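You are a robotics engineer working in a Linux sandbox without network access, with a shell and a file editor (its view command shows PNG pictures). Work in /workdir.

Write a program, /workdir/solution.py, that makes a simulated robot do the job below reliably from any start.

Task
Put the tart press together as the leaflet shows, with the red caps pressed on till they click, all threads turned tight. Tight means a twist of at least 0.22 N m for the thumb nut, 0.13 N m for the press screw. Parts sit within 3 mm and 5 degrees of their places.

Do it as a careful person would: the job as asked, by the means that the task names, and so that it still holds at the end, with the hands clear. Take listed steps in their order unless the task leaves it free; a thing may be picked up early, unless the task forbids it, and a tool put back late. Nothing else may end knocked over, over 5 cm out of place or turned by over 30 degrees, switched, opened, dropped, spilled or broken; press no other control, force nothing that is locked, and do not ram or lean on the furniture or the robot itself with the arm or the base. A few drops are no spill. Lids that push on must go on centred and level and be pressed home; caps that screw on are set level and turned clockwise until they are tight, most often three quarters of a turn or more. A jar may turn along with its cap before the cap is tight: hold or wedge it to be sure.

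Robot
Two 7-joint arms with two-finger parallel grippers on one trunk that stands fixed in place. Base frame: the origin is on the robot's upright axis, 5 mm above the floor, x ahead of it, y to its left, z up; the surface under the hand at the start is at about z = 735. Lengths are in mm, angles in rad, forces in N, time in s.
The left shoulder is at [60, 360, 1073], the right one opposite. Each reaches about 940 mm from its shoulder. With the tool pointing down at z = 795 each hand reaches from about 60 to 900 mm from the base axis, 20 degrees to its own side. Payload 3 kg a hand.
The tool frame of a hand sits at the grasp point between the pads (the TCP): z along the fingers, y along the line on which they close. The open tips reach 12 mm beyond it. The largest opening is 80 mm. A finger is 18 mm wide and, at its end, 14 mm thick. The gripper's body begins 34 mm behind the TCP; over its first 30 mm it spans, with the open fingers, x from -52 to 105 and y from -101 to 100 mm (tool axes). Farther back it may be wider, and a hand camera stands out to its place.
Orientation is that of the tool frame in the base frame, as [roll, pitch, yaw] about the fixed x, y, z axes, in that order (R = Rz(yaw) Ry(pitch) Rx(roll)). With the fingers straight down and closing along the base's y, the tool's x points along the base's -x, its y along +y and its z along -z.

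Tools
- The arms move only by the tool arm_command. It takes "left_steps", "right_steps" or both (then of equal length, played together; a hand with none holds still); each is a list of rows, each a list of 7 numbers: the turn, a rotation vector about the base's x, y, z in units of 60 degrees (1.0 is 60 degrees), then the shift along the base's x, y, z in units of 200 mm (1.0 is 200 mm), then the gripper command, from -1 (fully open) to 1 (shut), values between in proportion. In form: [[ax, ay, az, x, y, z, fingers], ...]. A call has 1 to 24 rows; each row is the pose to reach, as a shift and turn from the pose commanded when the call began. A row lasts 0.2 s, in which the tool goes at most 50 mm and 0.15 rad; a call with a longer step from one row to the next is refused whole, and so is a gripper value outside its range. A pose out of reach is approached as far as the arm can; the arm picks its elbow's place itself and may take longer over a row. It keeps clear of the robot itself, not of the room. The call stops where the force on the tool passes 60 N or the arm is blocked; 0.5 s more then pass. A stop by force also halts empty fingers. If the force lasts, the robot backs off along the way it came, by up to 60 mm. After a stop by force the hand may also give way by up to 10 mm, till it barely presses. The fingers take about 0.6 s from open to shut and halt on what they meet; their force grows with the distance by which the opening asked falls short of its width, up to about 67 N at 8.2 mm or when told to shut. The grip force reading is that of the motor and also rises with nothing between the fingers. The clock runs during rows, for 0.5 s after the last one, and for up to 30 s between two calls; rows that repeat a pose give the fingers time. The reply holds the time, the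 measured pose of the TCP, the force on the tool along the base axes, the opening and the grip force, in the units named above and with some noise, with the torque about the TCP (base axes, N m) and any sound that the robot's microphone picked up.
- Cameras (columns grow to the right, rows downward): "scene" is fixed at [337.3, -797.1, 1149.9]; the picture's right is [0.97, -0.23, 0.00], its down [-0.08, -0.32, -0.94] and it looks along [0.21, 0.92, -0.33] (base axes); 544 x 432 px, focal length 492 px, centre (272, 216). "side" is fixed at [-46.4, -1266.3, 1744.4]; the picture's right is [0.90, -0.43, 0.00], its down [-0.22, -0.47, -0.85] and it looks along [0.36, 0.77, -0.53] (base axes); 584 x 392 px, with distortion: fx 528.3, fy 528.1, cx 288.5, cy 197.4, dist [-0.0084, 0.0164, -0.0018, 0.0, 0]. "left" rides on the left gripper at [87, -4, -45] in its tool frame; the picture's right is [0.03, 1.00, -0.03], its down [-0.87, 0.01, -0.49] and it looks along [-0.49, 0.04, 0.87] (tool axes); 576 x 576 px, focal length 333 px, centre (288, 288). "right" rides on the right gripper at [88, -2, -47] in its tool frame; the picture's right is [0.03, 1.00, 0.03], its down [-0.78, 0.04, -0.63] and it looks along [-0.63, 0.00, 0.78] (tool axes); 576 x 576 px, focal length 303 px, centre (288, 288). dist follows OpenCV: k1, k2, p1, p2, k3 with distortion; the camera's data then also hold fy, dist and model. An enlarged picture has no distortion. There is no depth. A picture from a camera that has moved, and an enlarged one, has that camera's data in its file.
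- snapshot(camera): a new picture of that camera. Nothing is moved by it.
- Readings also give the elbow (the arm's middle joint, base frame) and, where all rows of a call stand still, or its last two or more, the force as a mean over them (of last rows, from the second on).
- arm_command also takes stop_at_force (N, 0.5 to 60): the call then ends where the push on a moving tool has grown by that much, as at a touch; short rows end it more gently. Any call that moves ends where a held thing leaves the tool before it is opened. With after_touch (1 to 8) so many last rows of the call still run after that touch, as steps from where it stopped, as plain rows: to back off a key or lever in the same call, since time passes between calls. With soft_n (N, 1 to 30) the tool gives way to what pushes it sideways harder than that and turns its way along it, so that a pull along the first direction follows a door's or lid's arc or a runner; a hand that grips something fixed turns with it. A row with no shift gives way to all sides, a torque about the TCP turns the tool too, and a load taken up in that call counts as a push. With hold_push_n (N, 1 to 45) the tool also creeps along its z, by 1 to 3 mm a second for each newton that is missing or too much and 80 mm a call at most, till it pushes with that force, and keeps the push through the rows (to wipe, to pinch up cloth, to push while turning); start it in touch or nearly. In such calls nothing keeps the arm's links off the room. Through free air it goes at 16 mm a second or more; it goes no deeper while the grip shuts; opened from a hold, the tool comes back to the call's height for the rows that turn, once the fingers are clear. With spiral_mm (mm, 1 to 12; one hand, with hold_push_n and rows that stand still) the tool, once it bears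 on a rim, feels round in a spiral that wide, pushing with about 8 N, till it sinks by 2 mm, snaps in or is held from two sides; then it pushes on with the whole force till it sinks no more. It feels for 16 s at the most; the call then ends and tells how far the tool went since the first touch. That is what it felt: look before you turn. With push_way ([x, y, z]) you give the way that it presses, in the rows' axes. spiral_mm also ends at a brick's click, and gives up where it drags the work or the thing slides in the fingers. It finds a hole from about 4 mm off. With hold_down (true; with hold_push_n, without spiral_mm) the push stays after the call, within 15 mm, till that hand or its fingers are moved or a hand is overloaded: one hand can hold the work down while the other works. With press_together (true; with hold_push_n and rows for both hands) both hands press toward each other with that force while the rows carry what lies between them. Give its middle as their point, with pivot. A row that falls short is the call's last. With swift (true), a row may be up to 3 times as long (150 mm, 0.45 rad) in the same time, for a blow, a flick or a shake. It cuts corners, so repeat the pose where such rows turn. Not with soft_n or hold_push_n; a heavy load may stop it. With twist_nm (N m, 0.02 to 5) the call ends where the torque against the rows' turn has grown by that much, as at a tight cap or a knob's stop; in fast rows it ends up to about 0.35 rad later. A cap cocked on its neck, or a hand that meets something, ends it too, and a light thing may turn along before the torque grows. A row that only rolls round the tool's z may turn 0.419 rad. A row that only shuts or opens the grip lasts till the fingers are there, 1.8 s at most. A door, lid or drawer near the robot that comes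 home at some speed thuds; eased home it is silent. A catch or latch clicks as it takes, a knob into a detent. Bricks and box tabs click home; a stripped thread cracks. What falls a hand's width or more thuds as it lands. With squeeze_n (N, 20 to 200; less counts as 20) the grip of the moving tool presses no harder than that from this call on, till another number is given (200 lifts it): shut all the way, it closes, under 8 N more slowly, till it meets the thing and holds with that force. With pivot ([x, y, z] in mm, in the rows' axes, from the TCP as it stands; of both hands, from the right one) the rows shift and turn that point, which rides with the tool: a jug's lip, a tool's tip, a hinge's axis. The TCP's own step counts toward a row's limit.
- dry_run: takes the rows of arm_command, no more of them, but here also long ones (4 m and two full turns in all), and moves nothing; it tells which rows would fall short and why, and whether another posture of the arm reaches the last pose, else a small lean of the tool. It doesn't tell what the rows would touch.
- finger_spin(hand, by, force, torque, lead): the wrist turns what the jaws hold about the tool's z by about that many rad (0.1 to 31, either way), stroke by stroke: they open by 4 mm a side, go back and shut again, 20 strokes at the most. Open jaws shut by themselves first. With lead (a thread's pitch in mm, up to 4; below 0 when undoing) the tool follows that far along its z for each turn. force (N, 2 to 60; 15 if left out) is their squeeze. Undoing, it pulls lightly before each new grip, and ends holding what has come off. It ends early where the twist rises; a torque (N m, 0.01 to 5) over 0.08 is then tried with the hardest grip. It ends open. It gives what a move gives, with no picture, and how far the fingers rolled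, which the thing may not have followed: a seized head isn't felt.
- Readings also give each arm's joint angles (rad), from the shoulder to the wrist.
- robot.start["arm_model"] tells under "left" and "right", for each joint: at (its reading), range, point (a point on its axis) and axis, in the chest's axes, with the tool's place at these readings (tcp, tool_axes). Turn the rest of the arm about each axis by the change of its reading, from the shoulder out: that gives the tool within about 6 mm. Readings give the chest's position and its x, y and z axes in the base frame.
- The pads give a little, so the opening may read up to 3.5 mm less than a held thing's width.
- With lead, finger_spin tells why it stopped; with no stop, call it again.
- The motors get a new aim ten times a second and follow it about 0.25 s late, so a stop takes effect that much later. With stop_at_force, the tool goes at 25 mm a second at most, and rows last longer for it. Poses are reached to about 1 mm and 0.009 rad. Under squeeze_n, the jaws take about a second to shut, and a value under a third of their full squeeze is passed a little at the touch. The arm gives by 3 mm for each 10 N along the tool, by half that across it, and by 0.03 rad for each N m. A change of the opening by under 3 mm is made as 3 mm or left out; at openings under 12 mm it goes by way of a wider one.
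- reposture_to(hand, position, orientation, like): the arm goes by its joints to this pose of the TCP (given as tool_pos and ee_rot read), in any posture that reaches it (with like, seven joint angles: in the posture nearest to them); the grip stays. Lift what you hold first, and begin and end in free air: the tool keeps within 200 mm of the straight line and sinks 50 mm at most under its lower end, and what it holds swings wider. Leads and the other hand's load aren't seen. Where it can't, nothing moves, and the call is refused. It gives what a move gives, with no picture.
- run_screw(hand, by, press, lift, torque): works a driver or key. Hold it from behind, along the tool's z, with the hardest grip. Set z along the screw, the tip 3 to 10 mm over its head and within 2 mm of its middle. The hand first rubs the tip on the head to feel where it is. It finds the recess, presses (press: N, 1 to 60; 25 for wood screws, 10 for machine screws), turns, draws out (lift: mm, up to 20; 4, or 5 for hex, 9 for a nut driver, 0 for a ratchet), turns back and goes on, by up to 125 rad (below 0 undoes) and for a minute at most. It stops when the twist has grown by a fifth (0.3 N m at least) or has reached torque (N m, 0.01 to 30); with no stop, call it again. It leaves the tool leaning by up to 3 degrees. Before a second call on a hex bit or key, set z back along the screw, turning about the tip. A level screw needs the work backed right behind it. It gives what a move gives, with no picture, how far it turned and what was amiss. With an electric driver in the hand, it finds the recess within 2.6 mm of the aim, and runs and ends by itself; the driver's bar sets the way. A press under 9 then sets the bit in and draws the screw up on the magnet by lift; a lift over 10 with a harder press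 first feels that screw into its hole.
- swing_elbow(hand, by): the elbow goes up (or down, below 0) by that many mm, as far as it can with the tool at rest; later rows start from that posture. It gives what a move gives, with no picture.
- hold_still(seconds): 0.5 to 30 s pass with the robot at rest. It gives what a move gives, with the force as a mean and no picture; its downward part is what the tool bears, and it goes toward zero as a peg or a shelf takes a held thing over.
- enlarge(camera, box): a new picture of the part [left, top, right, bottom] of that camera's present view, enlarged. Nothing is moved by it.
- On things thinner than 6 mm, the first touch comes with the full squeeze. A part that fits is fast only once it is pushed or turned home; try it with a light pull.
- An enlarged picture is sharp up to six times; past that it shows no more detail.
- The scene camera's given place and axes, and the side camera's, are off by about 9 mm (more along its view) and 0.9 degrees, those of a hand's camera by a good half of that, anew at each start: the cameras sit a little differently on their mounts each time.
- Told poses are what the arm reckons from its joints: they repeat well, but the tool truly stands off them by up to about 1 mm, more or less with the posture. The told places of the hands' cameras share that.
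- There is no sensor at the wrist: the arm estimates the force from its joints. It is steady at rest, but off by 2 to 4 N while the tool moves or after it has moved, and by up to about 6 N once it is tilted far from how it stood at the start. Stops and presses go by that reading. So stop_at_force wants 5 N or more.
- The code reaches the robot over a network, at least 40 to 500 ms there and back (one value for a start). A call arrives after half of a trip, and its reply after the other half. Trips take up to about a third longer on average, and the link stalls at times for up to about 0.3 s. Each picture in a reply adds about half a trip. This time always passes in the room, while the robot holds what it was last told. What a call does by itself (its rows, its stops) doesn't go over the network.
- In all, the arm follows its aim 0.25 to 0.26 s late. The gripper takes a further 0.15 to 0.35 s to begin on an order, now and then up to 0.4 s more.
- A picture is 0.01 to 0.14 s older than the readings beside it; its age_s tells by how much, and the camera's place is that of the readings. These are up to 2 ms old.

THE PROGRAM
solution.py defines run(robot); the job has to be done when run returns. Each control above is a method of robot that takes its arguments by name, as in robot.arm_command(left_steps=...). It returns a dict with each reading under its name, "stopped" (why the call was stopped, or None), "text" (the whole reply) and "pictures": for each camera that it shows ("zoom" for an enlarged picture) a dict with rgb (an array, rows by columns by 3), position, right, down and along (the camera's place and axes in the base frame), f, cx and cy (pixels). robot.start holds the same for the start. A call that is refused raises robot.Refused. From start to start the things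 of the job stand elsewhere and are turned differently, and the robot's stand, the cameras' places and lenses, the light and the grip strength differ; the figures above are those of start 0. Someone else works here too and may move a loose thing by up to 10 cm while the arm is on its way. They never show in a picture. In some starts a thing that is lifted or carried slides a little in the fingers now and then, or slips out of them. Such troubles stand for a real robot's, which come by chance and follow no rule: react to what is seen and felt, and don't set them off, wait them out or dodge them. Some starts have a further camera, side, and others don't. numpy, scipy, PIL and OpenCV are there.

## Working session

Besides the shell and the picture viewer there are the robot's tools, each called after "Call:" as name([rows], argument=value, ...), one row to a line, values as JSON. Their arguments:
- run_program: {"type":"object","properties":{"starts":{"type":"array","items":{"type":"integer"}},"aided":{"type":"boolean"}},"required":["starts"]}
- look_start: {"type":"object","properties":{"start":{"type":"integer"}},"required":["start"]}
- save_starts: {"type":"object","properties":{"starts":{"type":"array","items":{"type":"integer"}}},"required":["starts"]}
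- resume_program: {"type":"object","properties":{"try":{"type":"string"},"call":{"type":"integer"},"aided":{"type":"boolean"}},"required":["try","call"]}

Start 0 reads:
time_s: 0.0
left_tool_pos: [438.1, 283.9, 1122.4]
left_ee_rot: [3.141, 0.0, 3.14]
left_contact_force: [0.0, 0.0, 0.0]
left_wrist_torque: [0.0, 0.0, 0.0]
left_gripper_width: 80.0
left_grip_force: 0.0
left_joint angles: [0.086, -0.541, 0.098, 2.466, 0.054, 1.213, 0.148]
left_elbow: [-32.1, 359.8, 1386.0]
right_tool_pos: [640.5, -110.9, 1131.3]
right_ee_rot: [3.142, 0.0, 3.14]
right_contact_force: [0.0, 0.0, 0.0]
right_wrist_torque: [0.0, 0.0, 0.0]
right_gripper_width: 80.0
right_grip_force: 0.1
right_joint angles: [0.33, 0.229, 0.086, 1.616, -0.019, 1.299, 0.419]
right_elbow: [200.9, -303.9, 1362.1]
chest position: [0.2, -0.2, 1073.1]
chest axes: [[1.0, -0.0005, 0.0], [0.0005, 1.0, 0.0], [0.0, 0.0, 1.0]]
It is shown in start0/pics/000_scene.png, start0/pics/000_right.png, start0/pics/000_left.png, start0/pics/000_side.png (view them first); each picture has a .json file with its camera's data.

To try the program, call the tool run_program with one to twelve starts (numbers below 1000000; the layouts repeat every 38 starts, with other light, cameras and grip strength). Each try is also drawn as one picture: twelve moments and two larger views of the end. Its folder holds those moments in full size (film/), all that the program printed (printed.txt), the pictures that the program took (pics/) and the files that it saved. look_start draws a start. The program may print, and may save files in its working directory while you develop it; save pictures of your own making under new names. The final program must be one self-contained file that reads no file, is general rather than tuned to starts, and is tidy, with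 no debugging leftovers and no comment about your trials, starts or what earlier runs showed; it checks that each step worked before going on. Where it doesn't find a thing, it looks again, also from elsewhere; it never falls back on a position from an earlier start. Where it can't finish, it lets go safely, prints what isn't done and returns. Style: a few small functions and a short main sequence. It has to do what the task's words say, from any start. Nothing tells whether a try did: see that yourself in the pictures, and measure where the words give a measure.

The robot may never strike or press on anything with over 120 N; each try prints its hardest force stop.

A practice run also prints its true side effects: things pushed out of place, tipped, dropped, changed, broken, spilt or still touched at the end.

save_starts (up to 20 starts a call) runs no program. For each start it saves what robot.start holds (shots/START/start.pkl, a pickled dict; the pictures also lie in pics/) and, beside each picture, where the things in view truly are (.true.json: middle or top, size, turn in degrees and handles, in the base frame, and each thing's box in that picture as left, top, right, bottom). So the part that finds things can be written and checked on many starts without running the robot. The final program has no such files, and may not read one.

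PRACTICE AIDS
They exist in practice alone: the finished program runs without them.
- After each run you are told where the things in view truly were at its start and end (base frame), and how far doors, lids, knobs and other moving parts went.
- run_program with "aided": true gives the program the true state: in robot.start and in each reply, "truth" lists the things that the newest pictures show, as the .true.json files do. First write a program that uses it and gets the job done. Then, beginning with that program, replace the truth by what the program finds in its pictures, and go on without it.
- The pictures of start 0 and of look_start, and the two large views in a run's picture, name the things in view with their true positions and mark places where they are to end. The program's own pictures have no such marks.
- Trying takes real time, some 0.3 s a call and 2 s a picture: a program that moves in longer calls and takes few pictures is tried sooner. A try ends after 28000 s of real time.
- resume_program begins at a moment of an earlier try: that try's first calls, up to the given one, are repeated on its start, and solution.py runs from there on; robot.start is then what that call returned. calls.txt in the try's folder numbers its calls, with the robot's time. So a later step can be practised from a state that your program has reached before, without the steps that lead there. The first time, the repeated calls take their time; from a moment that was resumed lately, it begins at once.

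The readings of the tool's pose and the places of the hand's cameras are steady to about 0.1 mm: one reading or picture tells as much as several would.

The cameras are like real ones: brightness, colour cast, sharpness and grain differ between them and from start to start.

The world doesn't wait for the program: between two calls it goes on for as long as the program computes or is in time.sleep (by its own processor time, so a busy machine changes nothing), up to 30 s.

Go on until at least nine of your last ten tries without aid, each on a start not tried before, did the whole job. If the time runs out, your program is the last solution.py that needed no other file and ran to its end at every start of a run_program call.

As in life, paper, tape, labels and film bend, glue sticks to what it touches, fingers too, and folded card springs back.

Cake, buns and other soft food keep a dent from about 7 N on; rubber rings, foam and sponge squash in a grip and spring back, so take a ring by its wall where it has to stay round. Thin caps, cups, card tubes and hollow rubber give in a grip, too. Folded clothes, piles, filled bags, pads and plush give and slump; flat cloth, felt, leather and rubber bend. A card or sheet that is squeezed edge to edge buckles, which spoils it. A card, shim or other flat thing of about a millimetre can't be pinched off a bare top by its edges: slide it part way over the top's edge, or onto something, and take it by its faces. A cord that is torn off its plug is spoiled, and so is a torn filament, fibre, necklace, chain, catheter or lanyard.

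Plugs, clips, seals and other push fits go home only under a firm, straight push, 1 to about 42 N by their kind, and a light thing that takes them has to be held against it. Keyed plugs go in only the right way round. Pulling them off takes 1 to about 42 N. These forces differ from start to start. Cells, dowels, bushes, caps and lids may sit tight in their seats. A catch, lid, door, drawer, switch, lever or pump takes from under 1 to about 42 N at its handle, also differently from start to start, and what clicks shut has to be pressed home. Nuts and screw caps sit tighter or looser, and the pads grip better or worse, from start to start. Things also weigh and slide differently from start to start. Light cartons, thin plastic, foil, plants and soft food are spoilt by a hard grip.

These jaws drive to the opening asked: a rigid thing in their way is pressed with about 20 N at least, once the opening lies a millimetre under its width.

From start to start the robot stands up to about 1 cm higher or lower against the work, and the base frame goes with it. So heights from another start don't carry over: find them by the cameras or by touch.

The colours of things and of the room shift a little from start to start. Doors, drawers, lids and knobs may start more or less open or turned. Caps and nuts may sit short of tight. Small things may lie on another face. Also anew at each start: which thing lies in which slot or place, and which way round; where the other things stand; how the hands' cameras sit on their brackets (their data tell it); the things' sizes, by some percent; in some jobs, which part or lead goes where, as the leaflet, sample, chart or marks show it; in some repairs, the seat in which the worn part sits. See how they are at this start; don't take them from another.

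```bash
cd /workdir; ls -laR . | head -60; nproc; free -g; python3 --version
```

```text
.:
total 16
drwxr-xr-x  4 agent agent 4096 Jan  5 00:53 .
drwxr-xr-x 22 root  root  4096 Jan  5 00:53 ..
drwxr-xr-x  2 agent agent 4096 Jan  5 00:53 pics
drwxr-xr-x  3 agent agent 4096 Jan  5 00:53 start0

./pics:
total 8
drwxr-xr-x 2 agent agent 4096 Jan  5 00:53 .
drwxr-xr-x 4 agent agent 4096 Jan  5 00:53 ..

./start0:
total 12
drwxr-xr-x 3 agent agent 4096 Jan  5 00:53 .
drwxr-xr-x 4 agent agent 4096 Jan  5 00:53 ..
drwxr-xr-x 2 agent agent 4096 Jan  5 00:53 pics

./start0/pics:
total 1524
drwxr-xr-x 2 agent agent   4096 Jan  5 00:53 .
drwxr-xr-x 3 agent agent   4096 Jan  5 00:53 ..
-rw-r--r-- 1 agent agent    194 Jan  1  1970 000_left.json
-rw-r--r-- 1 agent agent 383643 Jan  1  1970 000_left.png
-rw-r--r-- 1 agent agent    198 Jan  1  1970 000_right.json
-rw-r--r-- 1 agent agent 449495 Jan  1  1970 000_right.png
-rw-r--r-- 1 agent agent    197 Jan  1  1970 000_scene.json
-rw-r--r-- 1 agent agent 344813 Jan  1  1970 000_scene.png
-rw-r--r-- 1 agent agent    273 Jan  1  1970 000_side.json
-rw-r--r-- 1 agent agent 349130 Jan  1  1970 000_side.png
2
               total        used        free      shared  buff/cache   available
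Mem:               3           0           3           0           0           3
Swap:              0           0           0
Python 3.13.15
```

View /workdir/start0/pics/000_scene.png

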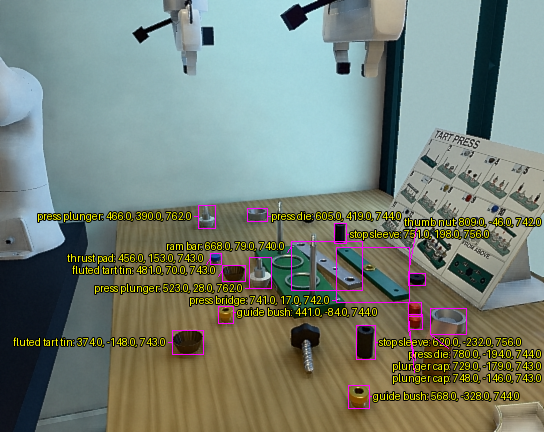

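View /workdir/start0/pics/000_right.png

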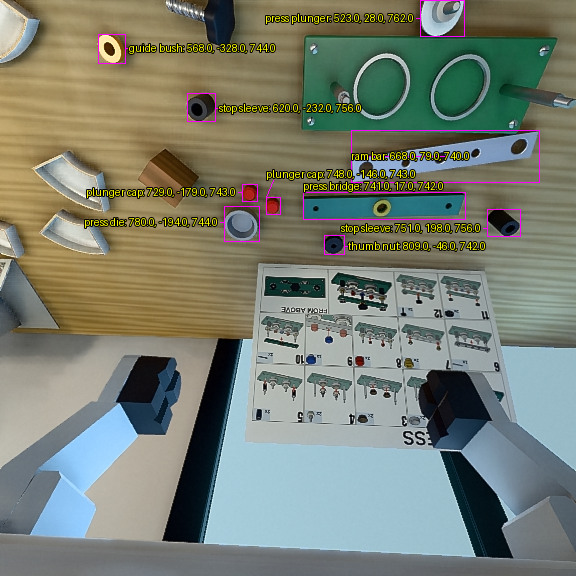

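View /workdir/start0/pics/000_left.png

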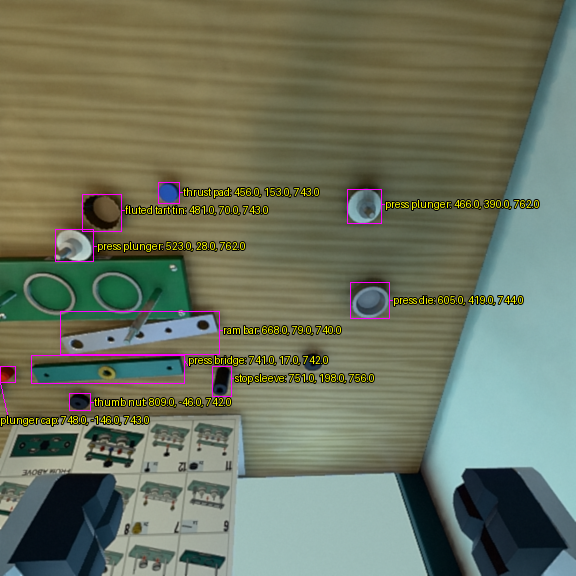

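View /workdir/start0/pics/000_side.png

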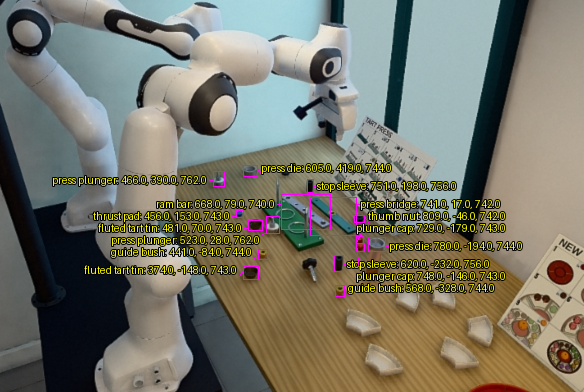

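Call:
save_starts(starts=[0,1,2,3,4,5,6,7,8,9,10,11,12,13,14,15,16,17,18,19])

```text
shots/0: start.pkl, pics/000_scene.true.json, pics/000_right.true.json, pics/000_left.true.json, pics/000_side.true.json
shots/1: start.pkl, pics/000_scene.true.json, pics/000_right.true.json, pics/000_left.true.json, pics/000_side.true.json
shots/2: start.pkl, pics/000_scene.true.json, pics/000_right.true.json, pics/000_left.true.json, pics/000_side.true.json
shots/3: start.pkl, pics/000_scene.true.json, pics/000_right.true.json, pics/000_left.true.json, pics/000_side.true.json
shots/4: start.pkl, pics/000_scene.true.json, pics/000_right.true.json, pics/000_left.true.json, pics/000_side.true.json
shots/5: start.pkl, pics/000_scene.true.json, pics/000_right.true.json, pics/000_left.true.json, pics/000_side.true.json
shots/6: start.pkl, pics/000_scene.true.json, pics/000_right.true.json, pics/000_left.true.json, pics/000_side.true.json
shots/7: start.pkl, pics/000_scene.true.json, pics/000_right.true.json, pics/000_left.true.json, pics/000_side.true.json
shots/8: start.pkl, pics/000_scene.true.json, pics/000_right.true.json, pics/000_left.true.json, pics/000_side.true.json
shots/9: start.pkl, pics/000_scene.true.json, pics/000_right.true.json, pics/000_left.true.json, pics/000_side.true.json
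shots/10: start.pkl, pics/000_scene.true.json, pics/000_right.true.json, pics/000_left.true.json, pics/000_side.true.json
shots/11: start.pkl, pics/000_scene.true.json, pics/000_right.true.json, pics/000_left.true.json, pics/000_side.true.json
shots/12: start.pkl, pics/000_scene.true.json, pics/000_right.true.json, pics/000_left.true.json, pics/000_side.true.json
shots/13: start.pkl, pics/000_scene.true.json, pics/000_right.true.json, pics/000_left.true.json, pics/000_side.true.json
shots/14: start.pkl, pics/000_scene.true.json, pics/000_right.true.json, pics/000_left.true.json, pics/000_side.true.json
shots/15: start.pkl, pics/000_scene.true.json, pics/000_right.true.json, pics/000_left.true.json, pics/000_side.true.json
shots/16: start.pkl, pics/000_scene.true.json, pics/000_right.true.json, pics/000_left.true.json, pics/000_side.true.json
shots/17: start.pkl, pics/000_scene.true.json, pics/000_right.true.json, pics/000_left.true.json, pics/000_side.true.json
shots/18: start.pkl, pics/000_scene.true.json, pics/000_right.true.json, pics/000_left.true.json, pics/000_side.true.json
shots/19: start.pkl, pics/000_scene.true.json, pics/000_right.true.json, pics/000_left.true.json, pics/000_side.true.json
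```

```bash
cd /workdir; cat start0/pics/*.json; ls -R shots | head -40; pip list 2>/dev/null
```

```text
{"position": [351.8, 278.9, 1167.9], "right": [-0.028, 0.999, 0.0337], "down": [0.8701, 0.0077, 0.4929], "along": [0.4921, 0.0431, -0.8694], "f": 332.6, "cx": 288.0, "cy": 288.0, "age_s": 0.048}{"position": [552.4, -112.0, 1178.4], "right": [-0.0305, 0.9991, -0.0284], "down": [0.7781, 0.0416, 0.6267], "along": [0.6274, -0.0029, -0.7787], "f": 303.3, "cx": 288.0, "cy": 288.0, "age_s": 0.03}{"position": [337.3, -797.1, 1149.9], "right": [0.9738, -0.2275, 0.0], "down": [-0.0755, -0.3232, -0.9433], "along": [0.2146, 0.9186, -0.3319], "f": 491.8, "cx": 272.0, "cy": 216.0, "age_s": 0.103}{"position": [-46.4, -1266.3, 1744.4], "right": [0.9041, -0.4273, 0.0], "down": [-0.2244, -0.4748, -0.851], "along": [0.3636, 0.7694, -0.5252], "f": 528.3, "cx": 288.5, "cy": 197.4, "fy": 528.1, "dist": [-0.0084, 0.0164, -0.0018, 0.0, 0], "model": "radial", "age_s": 0.121}shots:
0
1
10
11
12
13
14
15
16
17
18
19
2
3
4
5
6
7
8
9

shots/0:
pics
start.pkl

shots/0/pics:
000_left.json
000_left.png
000_left.true.json
000_right.json
000_right.png
000_right.true.json
000_scene.json
000_scene.png
000_scene.true.json
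000_side.json
000_side.png
000_side.true.json
```

Call:
save_starts(starts=[20,21,22,23,24,25,26,27])

```text
shots/20: start.pkl, pics/000_scene.true.json, pics/000_right.true.json, pics/000_left.true.json, pics/000_side.true.json
shots/21: start.pkl, pics/000_scene.true.json, pics/000_right.true.json, pics/000_left.true.json, pics/000_side.true.json
shots/22: start.pkl, pics/000_scene.true.json, pics/000_right.true.json, pics/000_left.true.json, pics/000_side.true.json
shots/23: start.pkl, pics/000_scene.true.json, pics/000_right.true.json, pics/000_left.true.json, pics/000_side.true.json
shots/24: start.pkl, pics/000_scene.true.json, pics/000_right.true.json, pics/000_left.true.json, pics/000_side.true.json
shots/25: start.pkl, pics/000_scene.true.json, pics/000_right.true.json, pics/000_left.true.json, pics/000_side.true.json
shots/26: start.pkl, pics/000_scene.true.json, pics/000_right.true.json, pics/000_left.true.json, pics/000_side.true.json
shots/27: start.pkl, pics/000_scene.true.json, pics/000_right.true.json, pics/000_left.true.json, pics/000_side.true.json
```

```bash
cd /workdir; cat > solution.py <<'E'
import numpy as np
def run(robot):
    print(robot.start.get('truth'))
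    print([m for m in dir(robot) if not m.startswith('_')])
    r=robot.enlarge(camera='right', box=[245,255,515,455])
    print(r['text']); print({k:(v if k!='rgb' else v.shape) for k,v in r['pictures']['zoom'].items()})
    for b in ([250,360,350,450],[335,360,435,450],[250,300,350,380],[335,300,435,380],[420,300,520,380],[250,255,350,335],[320,255,420,335],[400,255,500,335]):
        robot.enlarge(camera='right', box=b)
    robot.enlarge(camera='scene', box=[385,120,544,320])
    robot.enlarge(camera='scene', box=[420,130,510,200])
    robot.enlarge(camera='scene', box=[160,190,470,420])
    robot.enlarge(camera='scene', box=[235,190,375,320])
E
python3 - <<'E'
from PIL import Image
for cam in ['scene','right','left']:
    ims=[Image.open(f'/workdir/shots/{i}/pics/000_{cam}.png') for i in range(1,13)]
    print([i.size for i in ims])
    W=Image.new('RGB',(4*500,3*420))
    for k,im in enumerate(ims):
        im.thumbnail((500,420)); W.paste(im,((k%4)*500,(k//4)*420))
    W.save(f'/tmp/m_{cam}.png')
E
```

```text
[(544, 432), (544, 432), (544, 432), (544, 432), (544, 432), (544, 432), (544, 432), (544, 432), (544, 432), (544, 432), (544, 432), (544, 432)]
[(576, 576), (576, 576), (576, 576), (576, 576), (576, 576), (576, 576), (576, 576), (576, 576), (576, 576), (576, 576), (576, 576), (576, 576)]
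[(576, 576), (576, 576), (576, 576), (576, 576), (576, 576), (576, 576), (576, 576), (576, 576), (576, 576), (576, 576), (576, 576), (576, 576)]
```

Call:
run_program(starts=[0], aided=true)

```text
start 0: the program ran to its end; ended at 8 s after 13 calls; force stops 0; side effects: none; picture: runs/003_start0/film.png
truly, at the start (base frame, mm): press die middle [605.0, 419.0, 744.0], turned -105.0 degrees; fluted tart tin middle [374.0, -148.0, 743.0], turned -85.0 degrees; press plunger middle [523.0, 28.0, 762.0], turned -65.0 degrees; stop sleeve middle [620.0, -232.0, 756.0], turned -159.0 degrees; guide bush middle [441.0, -84.0, 744.0], turned 46.0 degrees; press die middle [780.0, -194.0, 744.0], turned -137.0 degrees; fluted tart tin middle [481.0, 70.0, 743.0], turned -95.0 degrees; press plunger middle [466.0, 390.0, 762.0], turned -29.0 degrees; stop sleeve middle [751.0, 198.0, 756.0], turned -109.0 degrees; guide bush middle [568.0, -328.0, 744.0], turned -138.0 degrees; ram bar middle [668.0, 79.0, 740.0], turned -79.0 degrees; thrust pad middle [456.0, 153.0, 743.0], turned 27.0 degrees; press bridge middle [741.0, 17.0, 742.0], turned -86.0 degrees; plunger cap middle [729.0, -179.0, 743.0], turned -91.0 degrees; thumb nut middle [809.0, -46.0, 742.0], turned 1.0 degrees; plunger cap middle [748.0, -146.0, 743.0], turned -89.0 degrees
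truly, at the end (base frame, mm): press die middle [605.0, 419.0, 744.0], turned -105.0 degrees; fluted tart tin middle [374.0, -148.0, 743.0], turned -85.0 degrees; press plunger middle [523.0, 28.0, 762.0], turned -65.0 degrees; stop sleeve middle [620.0, -232.0, 756.0], turned -159.0 degrees; guide bush middle [441.0, -84.0, 744.0], turned 46.0 degrees; press die middle [780.0, -194.0, 744.0], turned -137.0 degrees; fluted tart tin middle [481.0, 70.0, 743.0], turned -95.0 degrees; press plunger middle [466.0, 390.0, 762.0], turned -29.0 degrees; stop sleeve middle [751.0, 198.0, 756.0], turned -109.0 degrees; guide bush middle [568.0, -328.0, 744.0], turned -138.0 degrees; ram bar middle [668.0, 79.0, 740.0], turned -79.0 degrees; thrust pad middle [456.0, 153.0, 743.0], turned 27.0 degrees; press bridge middle [741.0, 17.0, 742.0], turned -86.0 degrees; plunger cap middle [729.0, -179.0, 743.0], turned -91.0 degrees; thumb nut middle [809.0, -46.0, 742.0], turned 1.0 degrees; plunger cap middle [748.0, -146.0, 743.0], turned -89.0 degrees
], 'yaw': -105.0, 'tilt': 0, 'foot_top_z': [735.0, 752.0]}, {'name': 'fluted tart tin', 'centre': [374.0, -148.0, 743.0], 'size': [46.0, 45.0, 17.0], 'yaw': -85.0, 'tilt': 0, 'foot_top_z': [735.0, 751.0]}, {'name': 'press plunger', 'centre': [523.0, 28.0, 762.0], 'size': [41.0, 41.0, 55.0], 'yaw': -65.0, 'tilt': 0, 'foot_top_z': [735.0, 790.0]}, {'name': 'stop sleeve', 'centre': [620.0, -232.0, 756.0], 'size': [24.0, 23.0, 42.0], 'yaw': -159.0, 'tilt': 0, 'foot_top_z': [735.0, 776.0]}, {'name': 'guide bush', 'centre': [441.0, -84.0, 744.0], 'size': [25.0, 25.0, 20.0], 'yaw': 46.0, 'tilt': 0, 'foot_top_z': [735.0, 754.0]}, {'name': 'press die', 'centre': [780.0, -194.0, 744.0], 'size': [52.0, 52.0, 18.0], 'yaw': -137.0, 'tilt': 0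, 'foot_top_z': [735.0, 752.0]}, {'name': 'fluted tart tin', 'centre': [481.0, 70.0, 743.0], 'size': [46.0, 45.0, 17.0], 'yaw': -95.0, 'tilt': 0, 'foot_top_z': [735.0, 751.0]}, {'name': 'press plunger', 'centre': [466.0, 390.0, 762.0], 'size': [41.0, 41.0, 55.0], 'yaw': -29.0, 'tilt': 0, 'foot_top_z': [735.0, 790.0]}, {'name': 'stop sleeve', 'centre': [751.0, 198.0, 756.0], 'size': [24.0, 23.0, 42.0], 'yaw': -109.0, 'tilt': 0, 'foot_top_z': [735.0, 776.0]}, {'name': 'guide bush', 'centre': [568.0, -328.0, 744.0], 'size': [25.0, 25.0, 20.0], 'yaw': -138.0, 'tilt': 0, 'foot_top_z': [735.0, 754.0]}, {'name': 'ram bar', 'centre': [668.0, 79.0, 740.0], 'size': [233.0, 32.0, 11.0], 'yaw': -79.0, 'tilt': 0, 'foot_top_z': [735.0, 746.0]}, {'name': 'thrust pad', 'centre': [456.0, 153.0, 743.0], 'size': [22.0, 22.0, 17.0], 'yaw': 27.0, 'tilt': 0, 'foot_top_z': [735.0, 751.0]}, {'name': 'press bridge', 'centre': [741.0, 17.0, 742.0], 'size': [233.0, 32.0, 15.0], 'yaw': -86.0, 'tilt': 0, 'foot_top_z': [735.0, 750.0]}, {'name': 'plunger cap', 'centre': [729.0, -179.0, 743.0], 'size': [21.0, 21.0, 17.0], 'yaw': -91.0, 'tilt': 0, 'foot_top_z': [735.0, 751.0]}, {'name': 'thumb nut', 'centre': [809.0, -46.0, 742.0], 'size': [30.0, 28.0, 15.0], 'yaw': 1.0, 'tilt': 0, 'foot_top_z': [735.0, 750.0]}, {'name': 'plunger cap', 'centre': [748.0, -146.0, 743.0], 'size': [21.0, 21.0, 17.0], 'yaw': -89.0, 'tilt': 0, 'foot_top_z': [735.0, 751.0]}]
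['Refused', 'start']
2.13 times; it has an f, cx and cy of its own
{'position': array([ 552.4, -111.6, 1178.4]), 'right': array([-0.0309,  0.9991, -0.0283]), 'down': array([0.7783, 0.0418, 0.6266]), 'along': array([ 0.6271, -0.0026, -0.7789]), 'f': 647.0, 'cx': 91.7, 'cy': 145.1, 'age_s': 0.024, 'rgb': (576, 576, 3)}
```

View /tmp/m_scene.png

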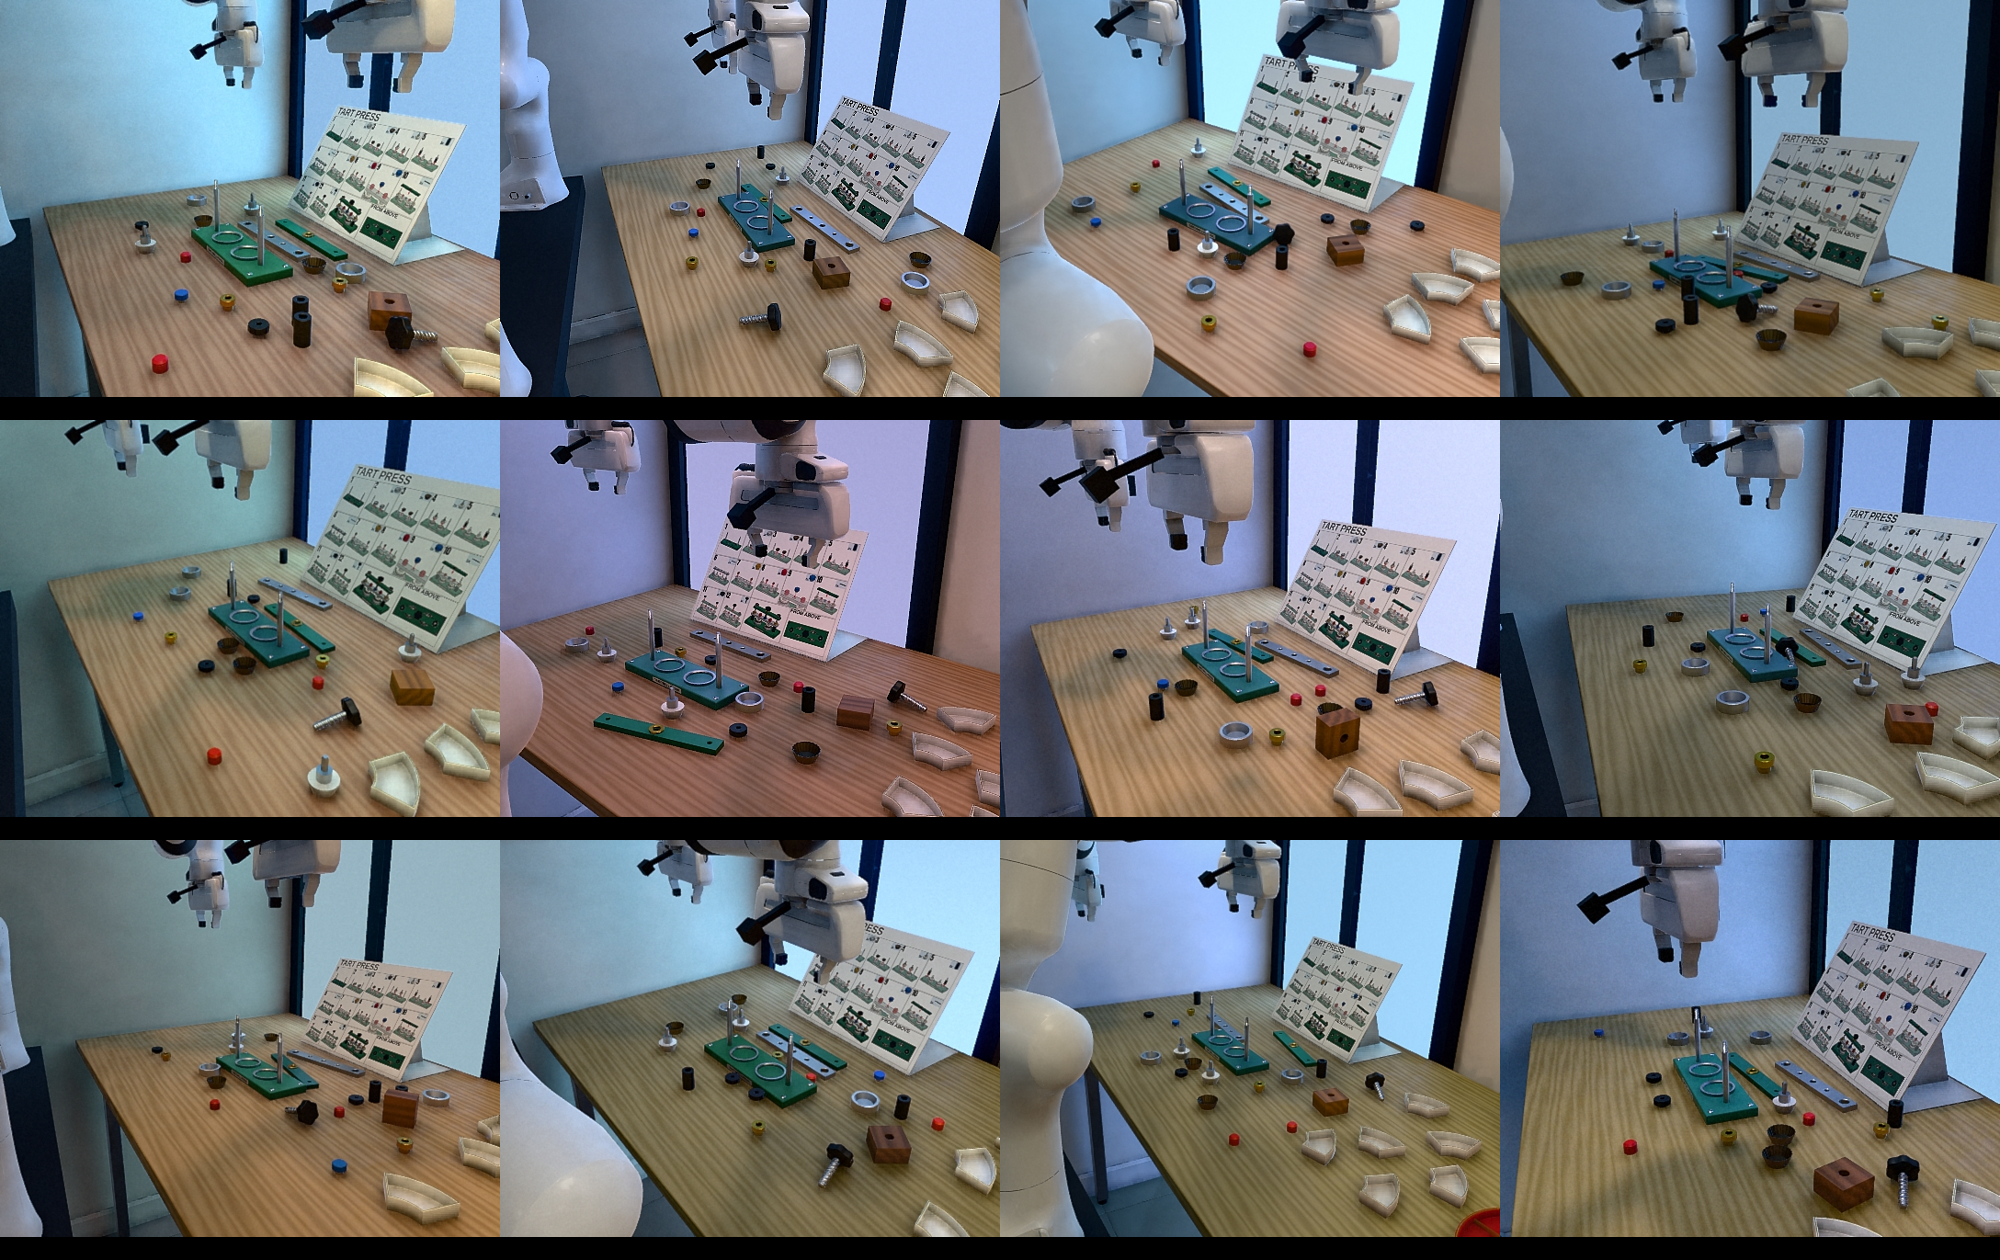

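```bash
cd /workdir; ls -R runs/003_start0; cat runs/003_start0/calls.txt; head -c 1500 runs/003_start0/printed.txt; python3 - <<'E'
from PIL import Image
import glob
fs=sorted(glob.glob('/workdir/runs/003_start0/pics/*zoom*.png'))
print(fs)
for i,f in enumerate(fs[:9]):
    Image.open(f).rotate(180).resize((1000,1000),Image.LANCZOS).save(f'/tmp/l{i}.png')
E
```

```text
runs/003_start0:
calls.txt
film
film.png
pics
printed.txt
solution.py

runs/003_start0/film:
00_0s.png
01_0s.png
02_0s.png
03_5s.png
04_5s.png
05_5s.png
06_5s.png
07_5s.png
08_5s.png
09_8s.png
10_8s.png
11_8s.png

runs/003_start0/pics:
000_left.json
000_left.png
000_right.json
000_right.png
000_scene.json
000_scene.png
000_side.json
000_side.png
001_zoom.json
001_zoom.png
002_zoom.json
002_zoom.png
003_zoom.json
003_zoom.png
004_zoom.json
004_zoom.png
005_zoom.json
005_zoom.png
006_zoom.json
006_zoom.png
007_zoom.json
007_zoom.png
008_zoom.json
008_zoom.png
009_zoom.json
009_zoom.png
011_zoom.json
011_zoom.png
012_zoom.json
012_zoom.png
013_zoom.json
013_zoom.png
014_zoom.json
014_zoom.png
1 0.3 s enlarge
2 0.9 s enlarge
3 1.5 s enlarge
4 2.2 s enlarge
5 2.8 s enlarge
6 3.4 s enlarge
7 4.1 s enlarge
8 4.7 s enlarge
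9 5.4 s enlarge
10 6.0 s enlarge
11 6.6 s enlarge
12 7.2 s enlarge
13 7.9 s enlarge
[{'name': 'press die', 'centre': [605.0, 419.0, 744.0], 'size': [52.0, 52.0, 18.0], 'yaw': -105.0, 'tilt': 0, 'foot_top_z': [735.0, 752.0]}, {'name': 'fluted tart tin', 'centre': [374.0, -148.0, 743.0], 'size': [46.0, 45.0, 17.0], 'yaw': -85.0, 'tilt': 0, 'foot_top_z': [735.0, 751.0]}, {'name': 'press plunger', 'centre': [523.0, 28.0, 762.0], 'size': [41.0, 41.0, 55.0], 'yaw': -65.0, 'tilt': 0, 'foot_top_z': [735.0, 790.0]}, {'name': 'stop sleeve', 'centre': [620.0, -232.0, 756.0], 'size': [24.0, 23.0, 42.0], 'yaw': -159.0, 'tilt': 0, 'foot_top_z': [735.0, 776.0]}, {'name': 'guide bush', 'centre': [441.0, -84.0, 744.0], 'size': [25.0, 25.0, 20.0], 'yaw': 46.0, 'tilt': 0, 'foot_top_z': [735.0, 754.0]}, {'name': 'press die', 'centre': [780.0, -194.0, 744.0], 'size': [52.0, 52.0, 18.0], 'yaw': -137.0, 'tilt': 0, 'foot_top_z': [735.0, 752.0]}, {'name': 'fluted tart tin', 'centre': [481.0, 70.0, 743.0], 'size': [46.0, 45.0, 17.0], 'yaw': -95.0, 'tilt': 0, 'foot_top_z': [735.0, 751.0]}, {'name': 'press plunger', 'centre': [466.0, 390.0, 762.0], 'size': [41.0, 41.0, 55.0], 'yaw': -29.0, 'tilt': 0, 'foot_top_z': [735.0, 790.0]}, {'name': 'stop sleeve', 'centre': [751.0, 198.0, 756.0], 'size': [24.0, 23.0, 42.0], 'yaw': -109.0, 'tilt': 0, 'foot_top_z': [735.0, 776.0]}, {'name': 'guide bush', 'centre': [568.0, -328.0, 744.0], 'size': [25.0, 25.0, 20.0], 'yaw': -138.0, 'tilt': 0, 'foot_top_z': [735.0, 754.0]}, {'name': 'ram bar', 'centre': [668.0, 79.0, 740.0], 'size': [233.0, 32.0, 11.['/workdir/runs/003_start0/pics/001_zoom.png', '/workdir/runs/003_start0/pics/002_zoom.png', '/workdir/runs/003_start0/pics/003_zoom.png', '/workdir/runs/003_start0/pics/004_zoom.png', '/workdir/runs/003_start0/pics/005_zoom.png',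 '/workdir/runs/003_start0/pics/006_zoom.png', '/workdir/runs/003_start0/pics/007_zoom.png', '/workdir/runs/003_start0/pics/008_zoom.png', '/workdir/runs/003_start0/pics/009_zoom.png', '/workdir/runs/003_start0/pics/011_zoom.png', '/workdir/runs/003_start0/pics/012_zoom.png', '/workdir/runs/003_start0/pics/013_zoom.png', '/workdir/runs/003_start0/pics/014_zoom.png']
```

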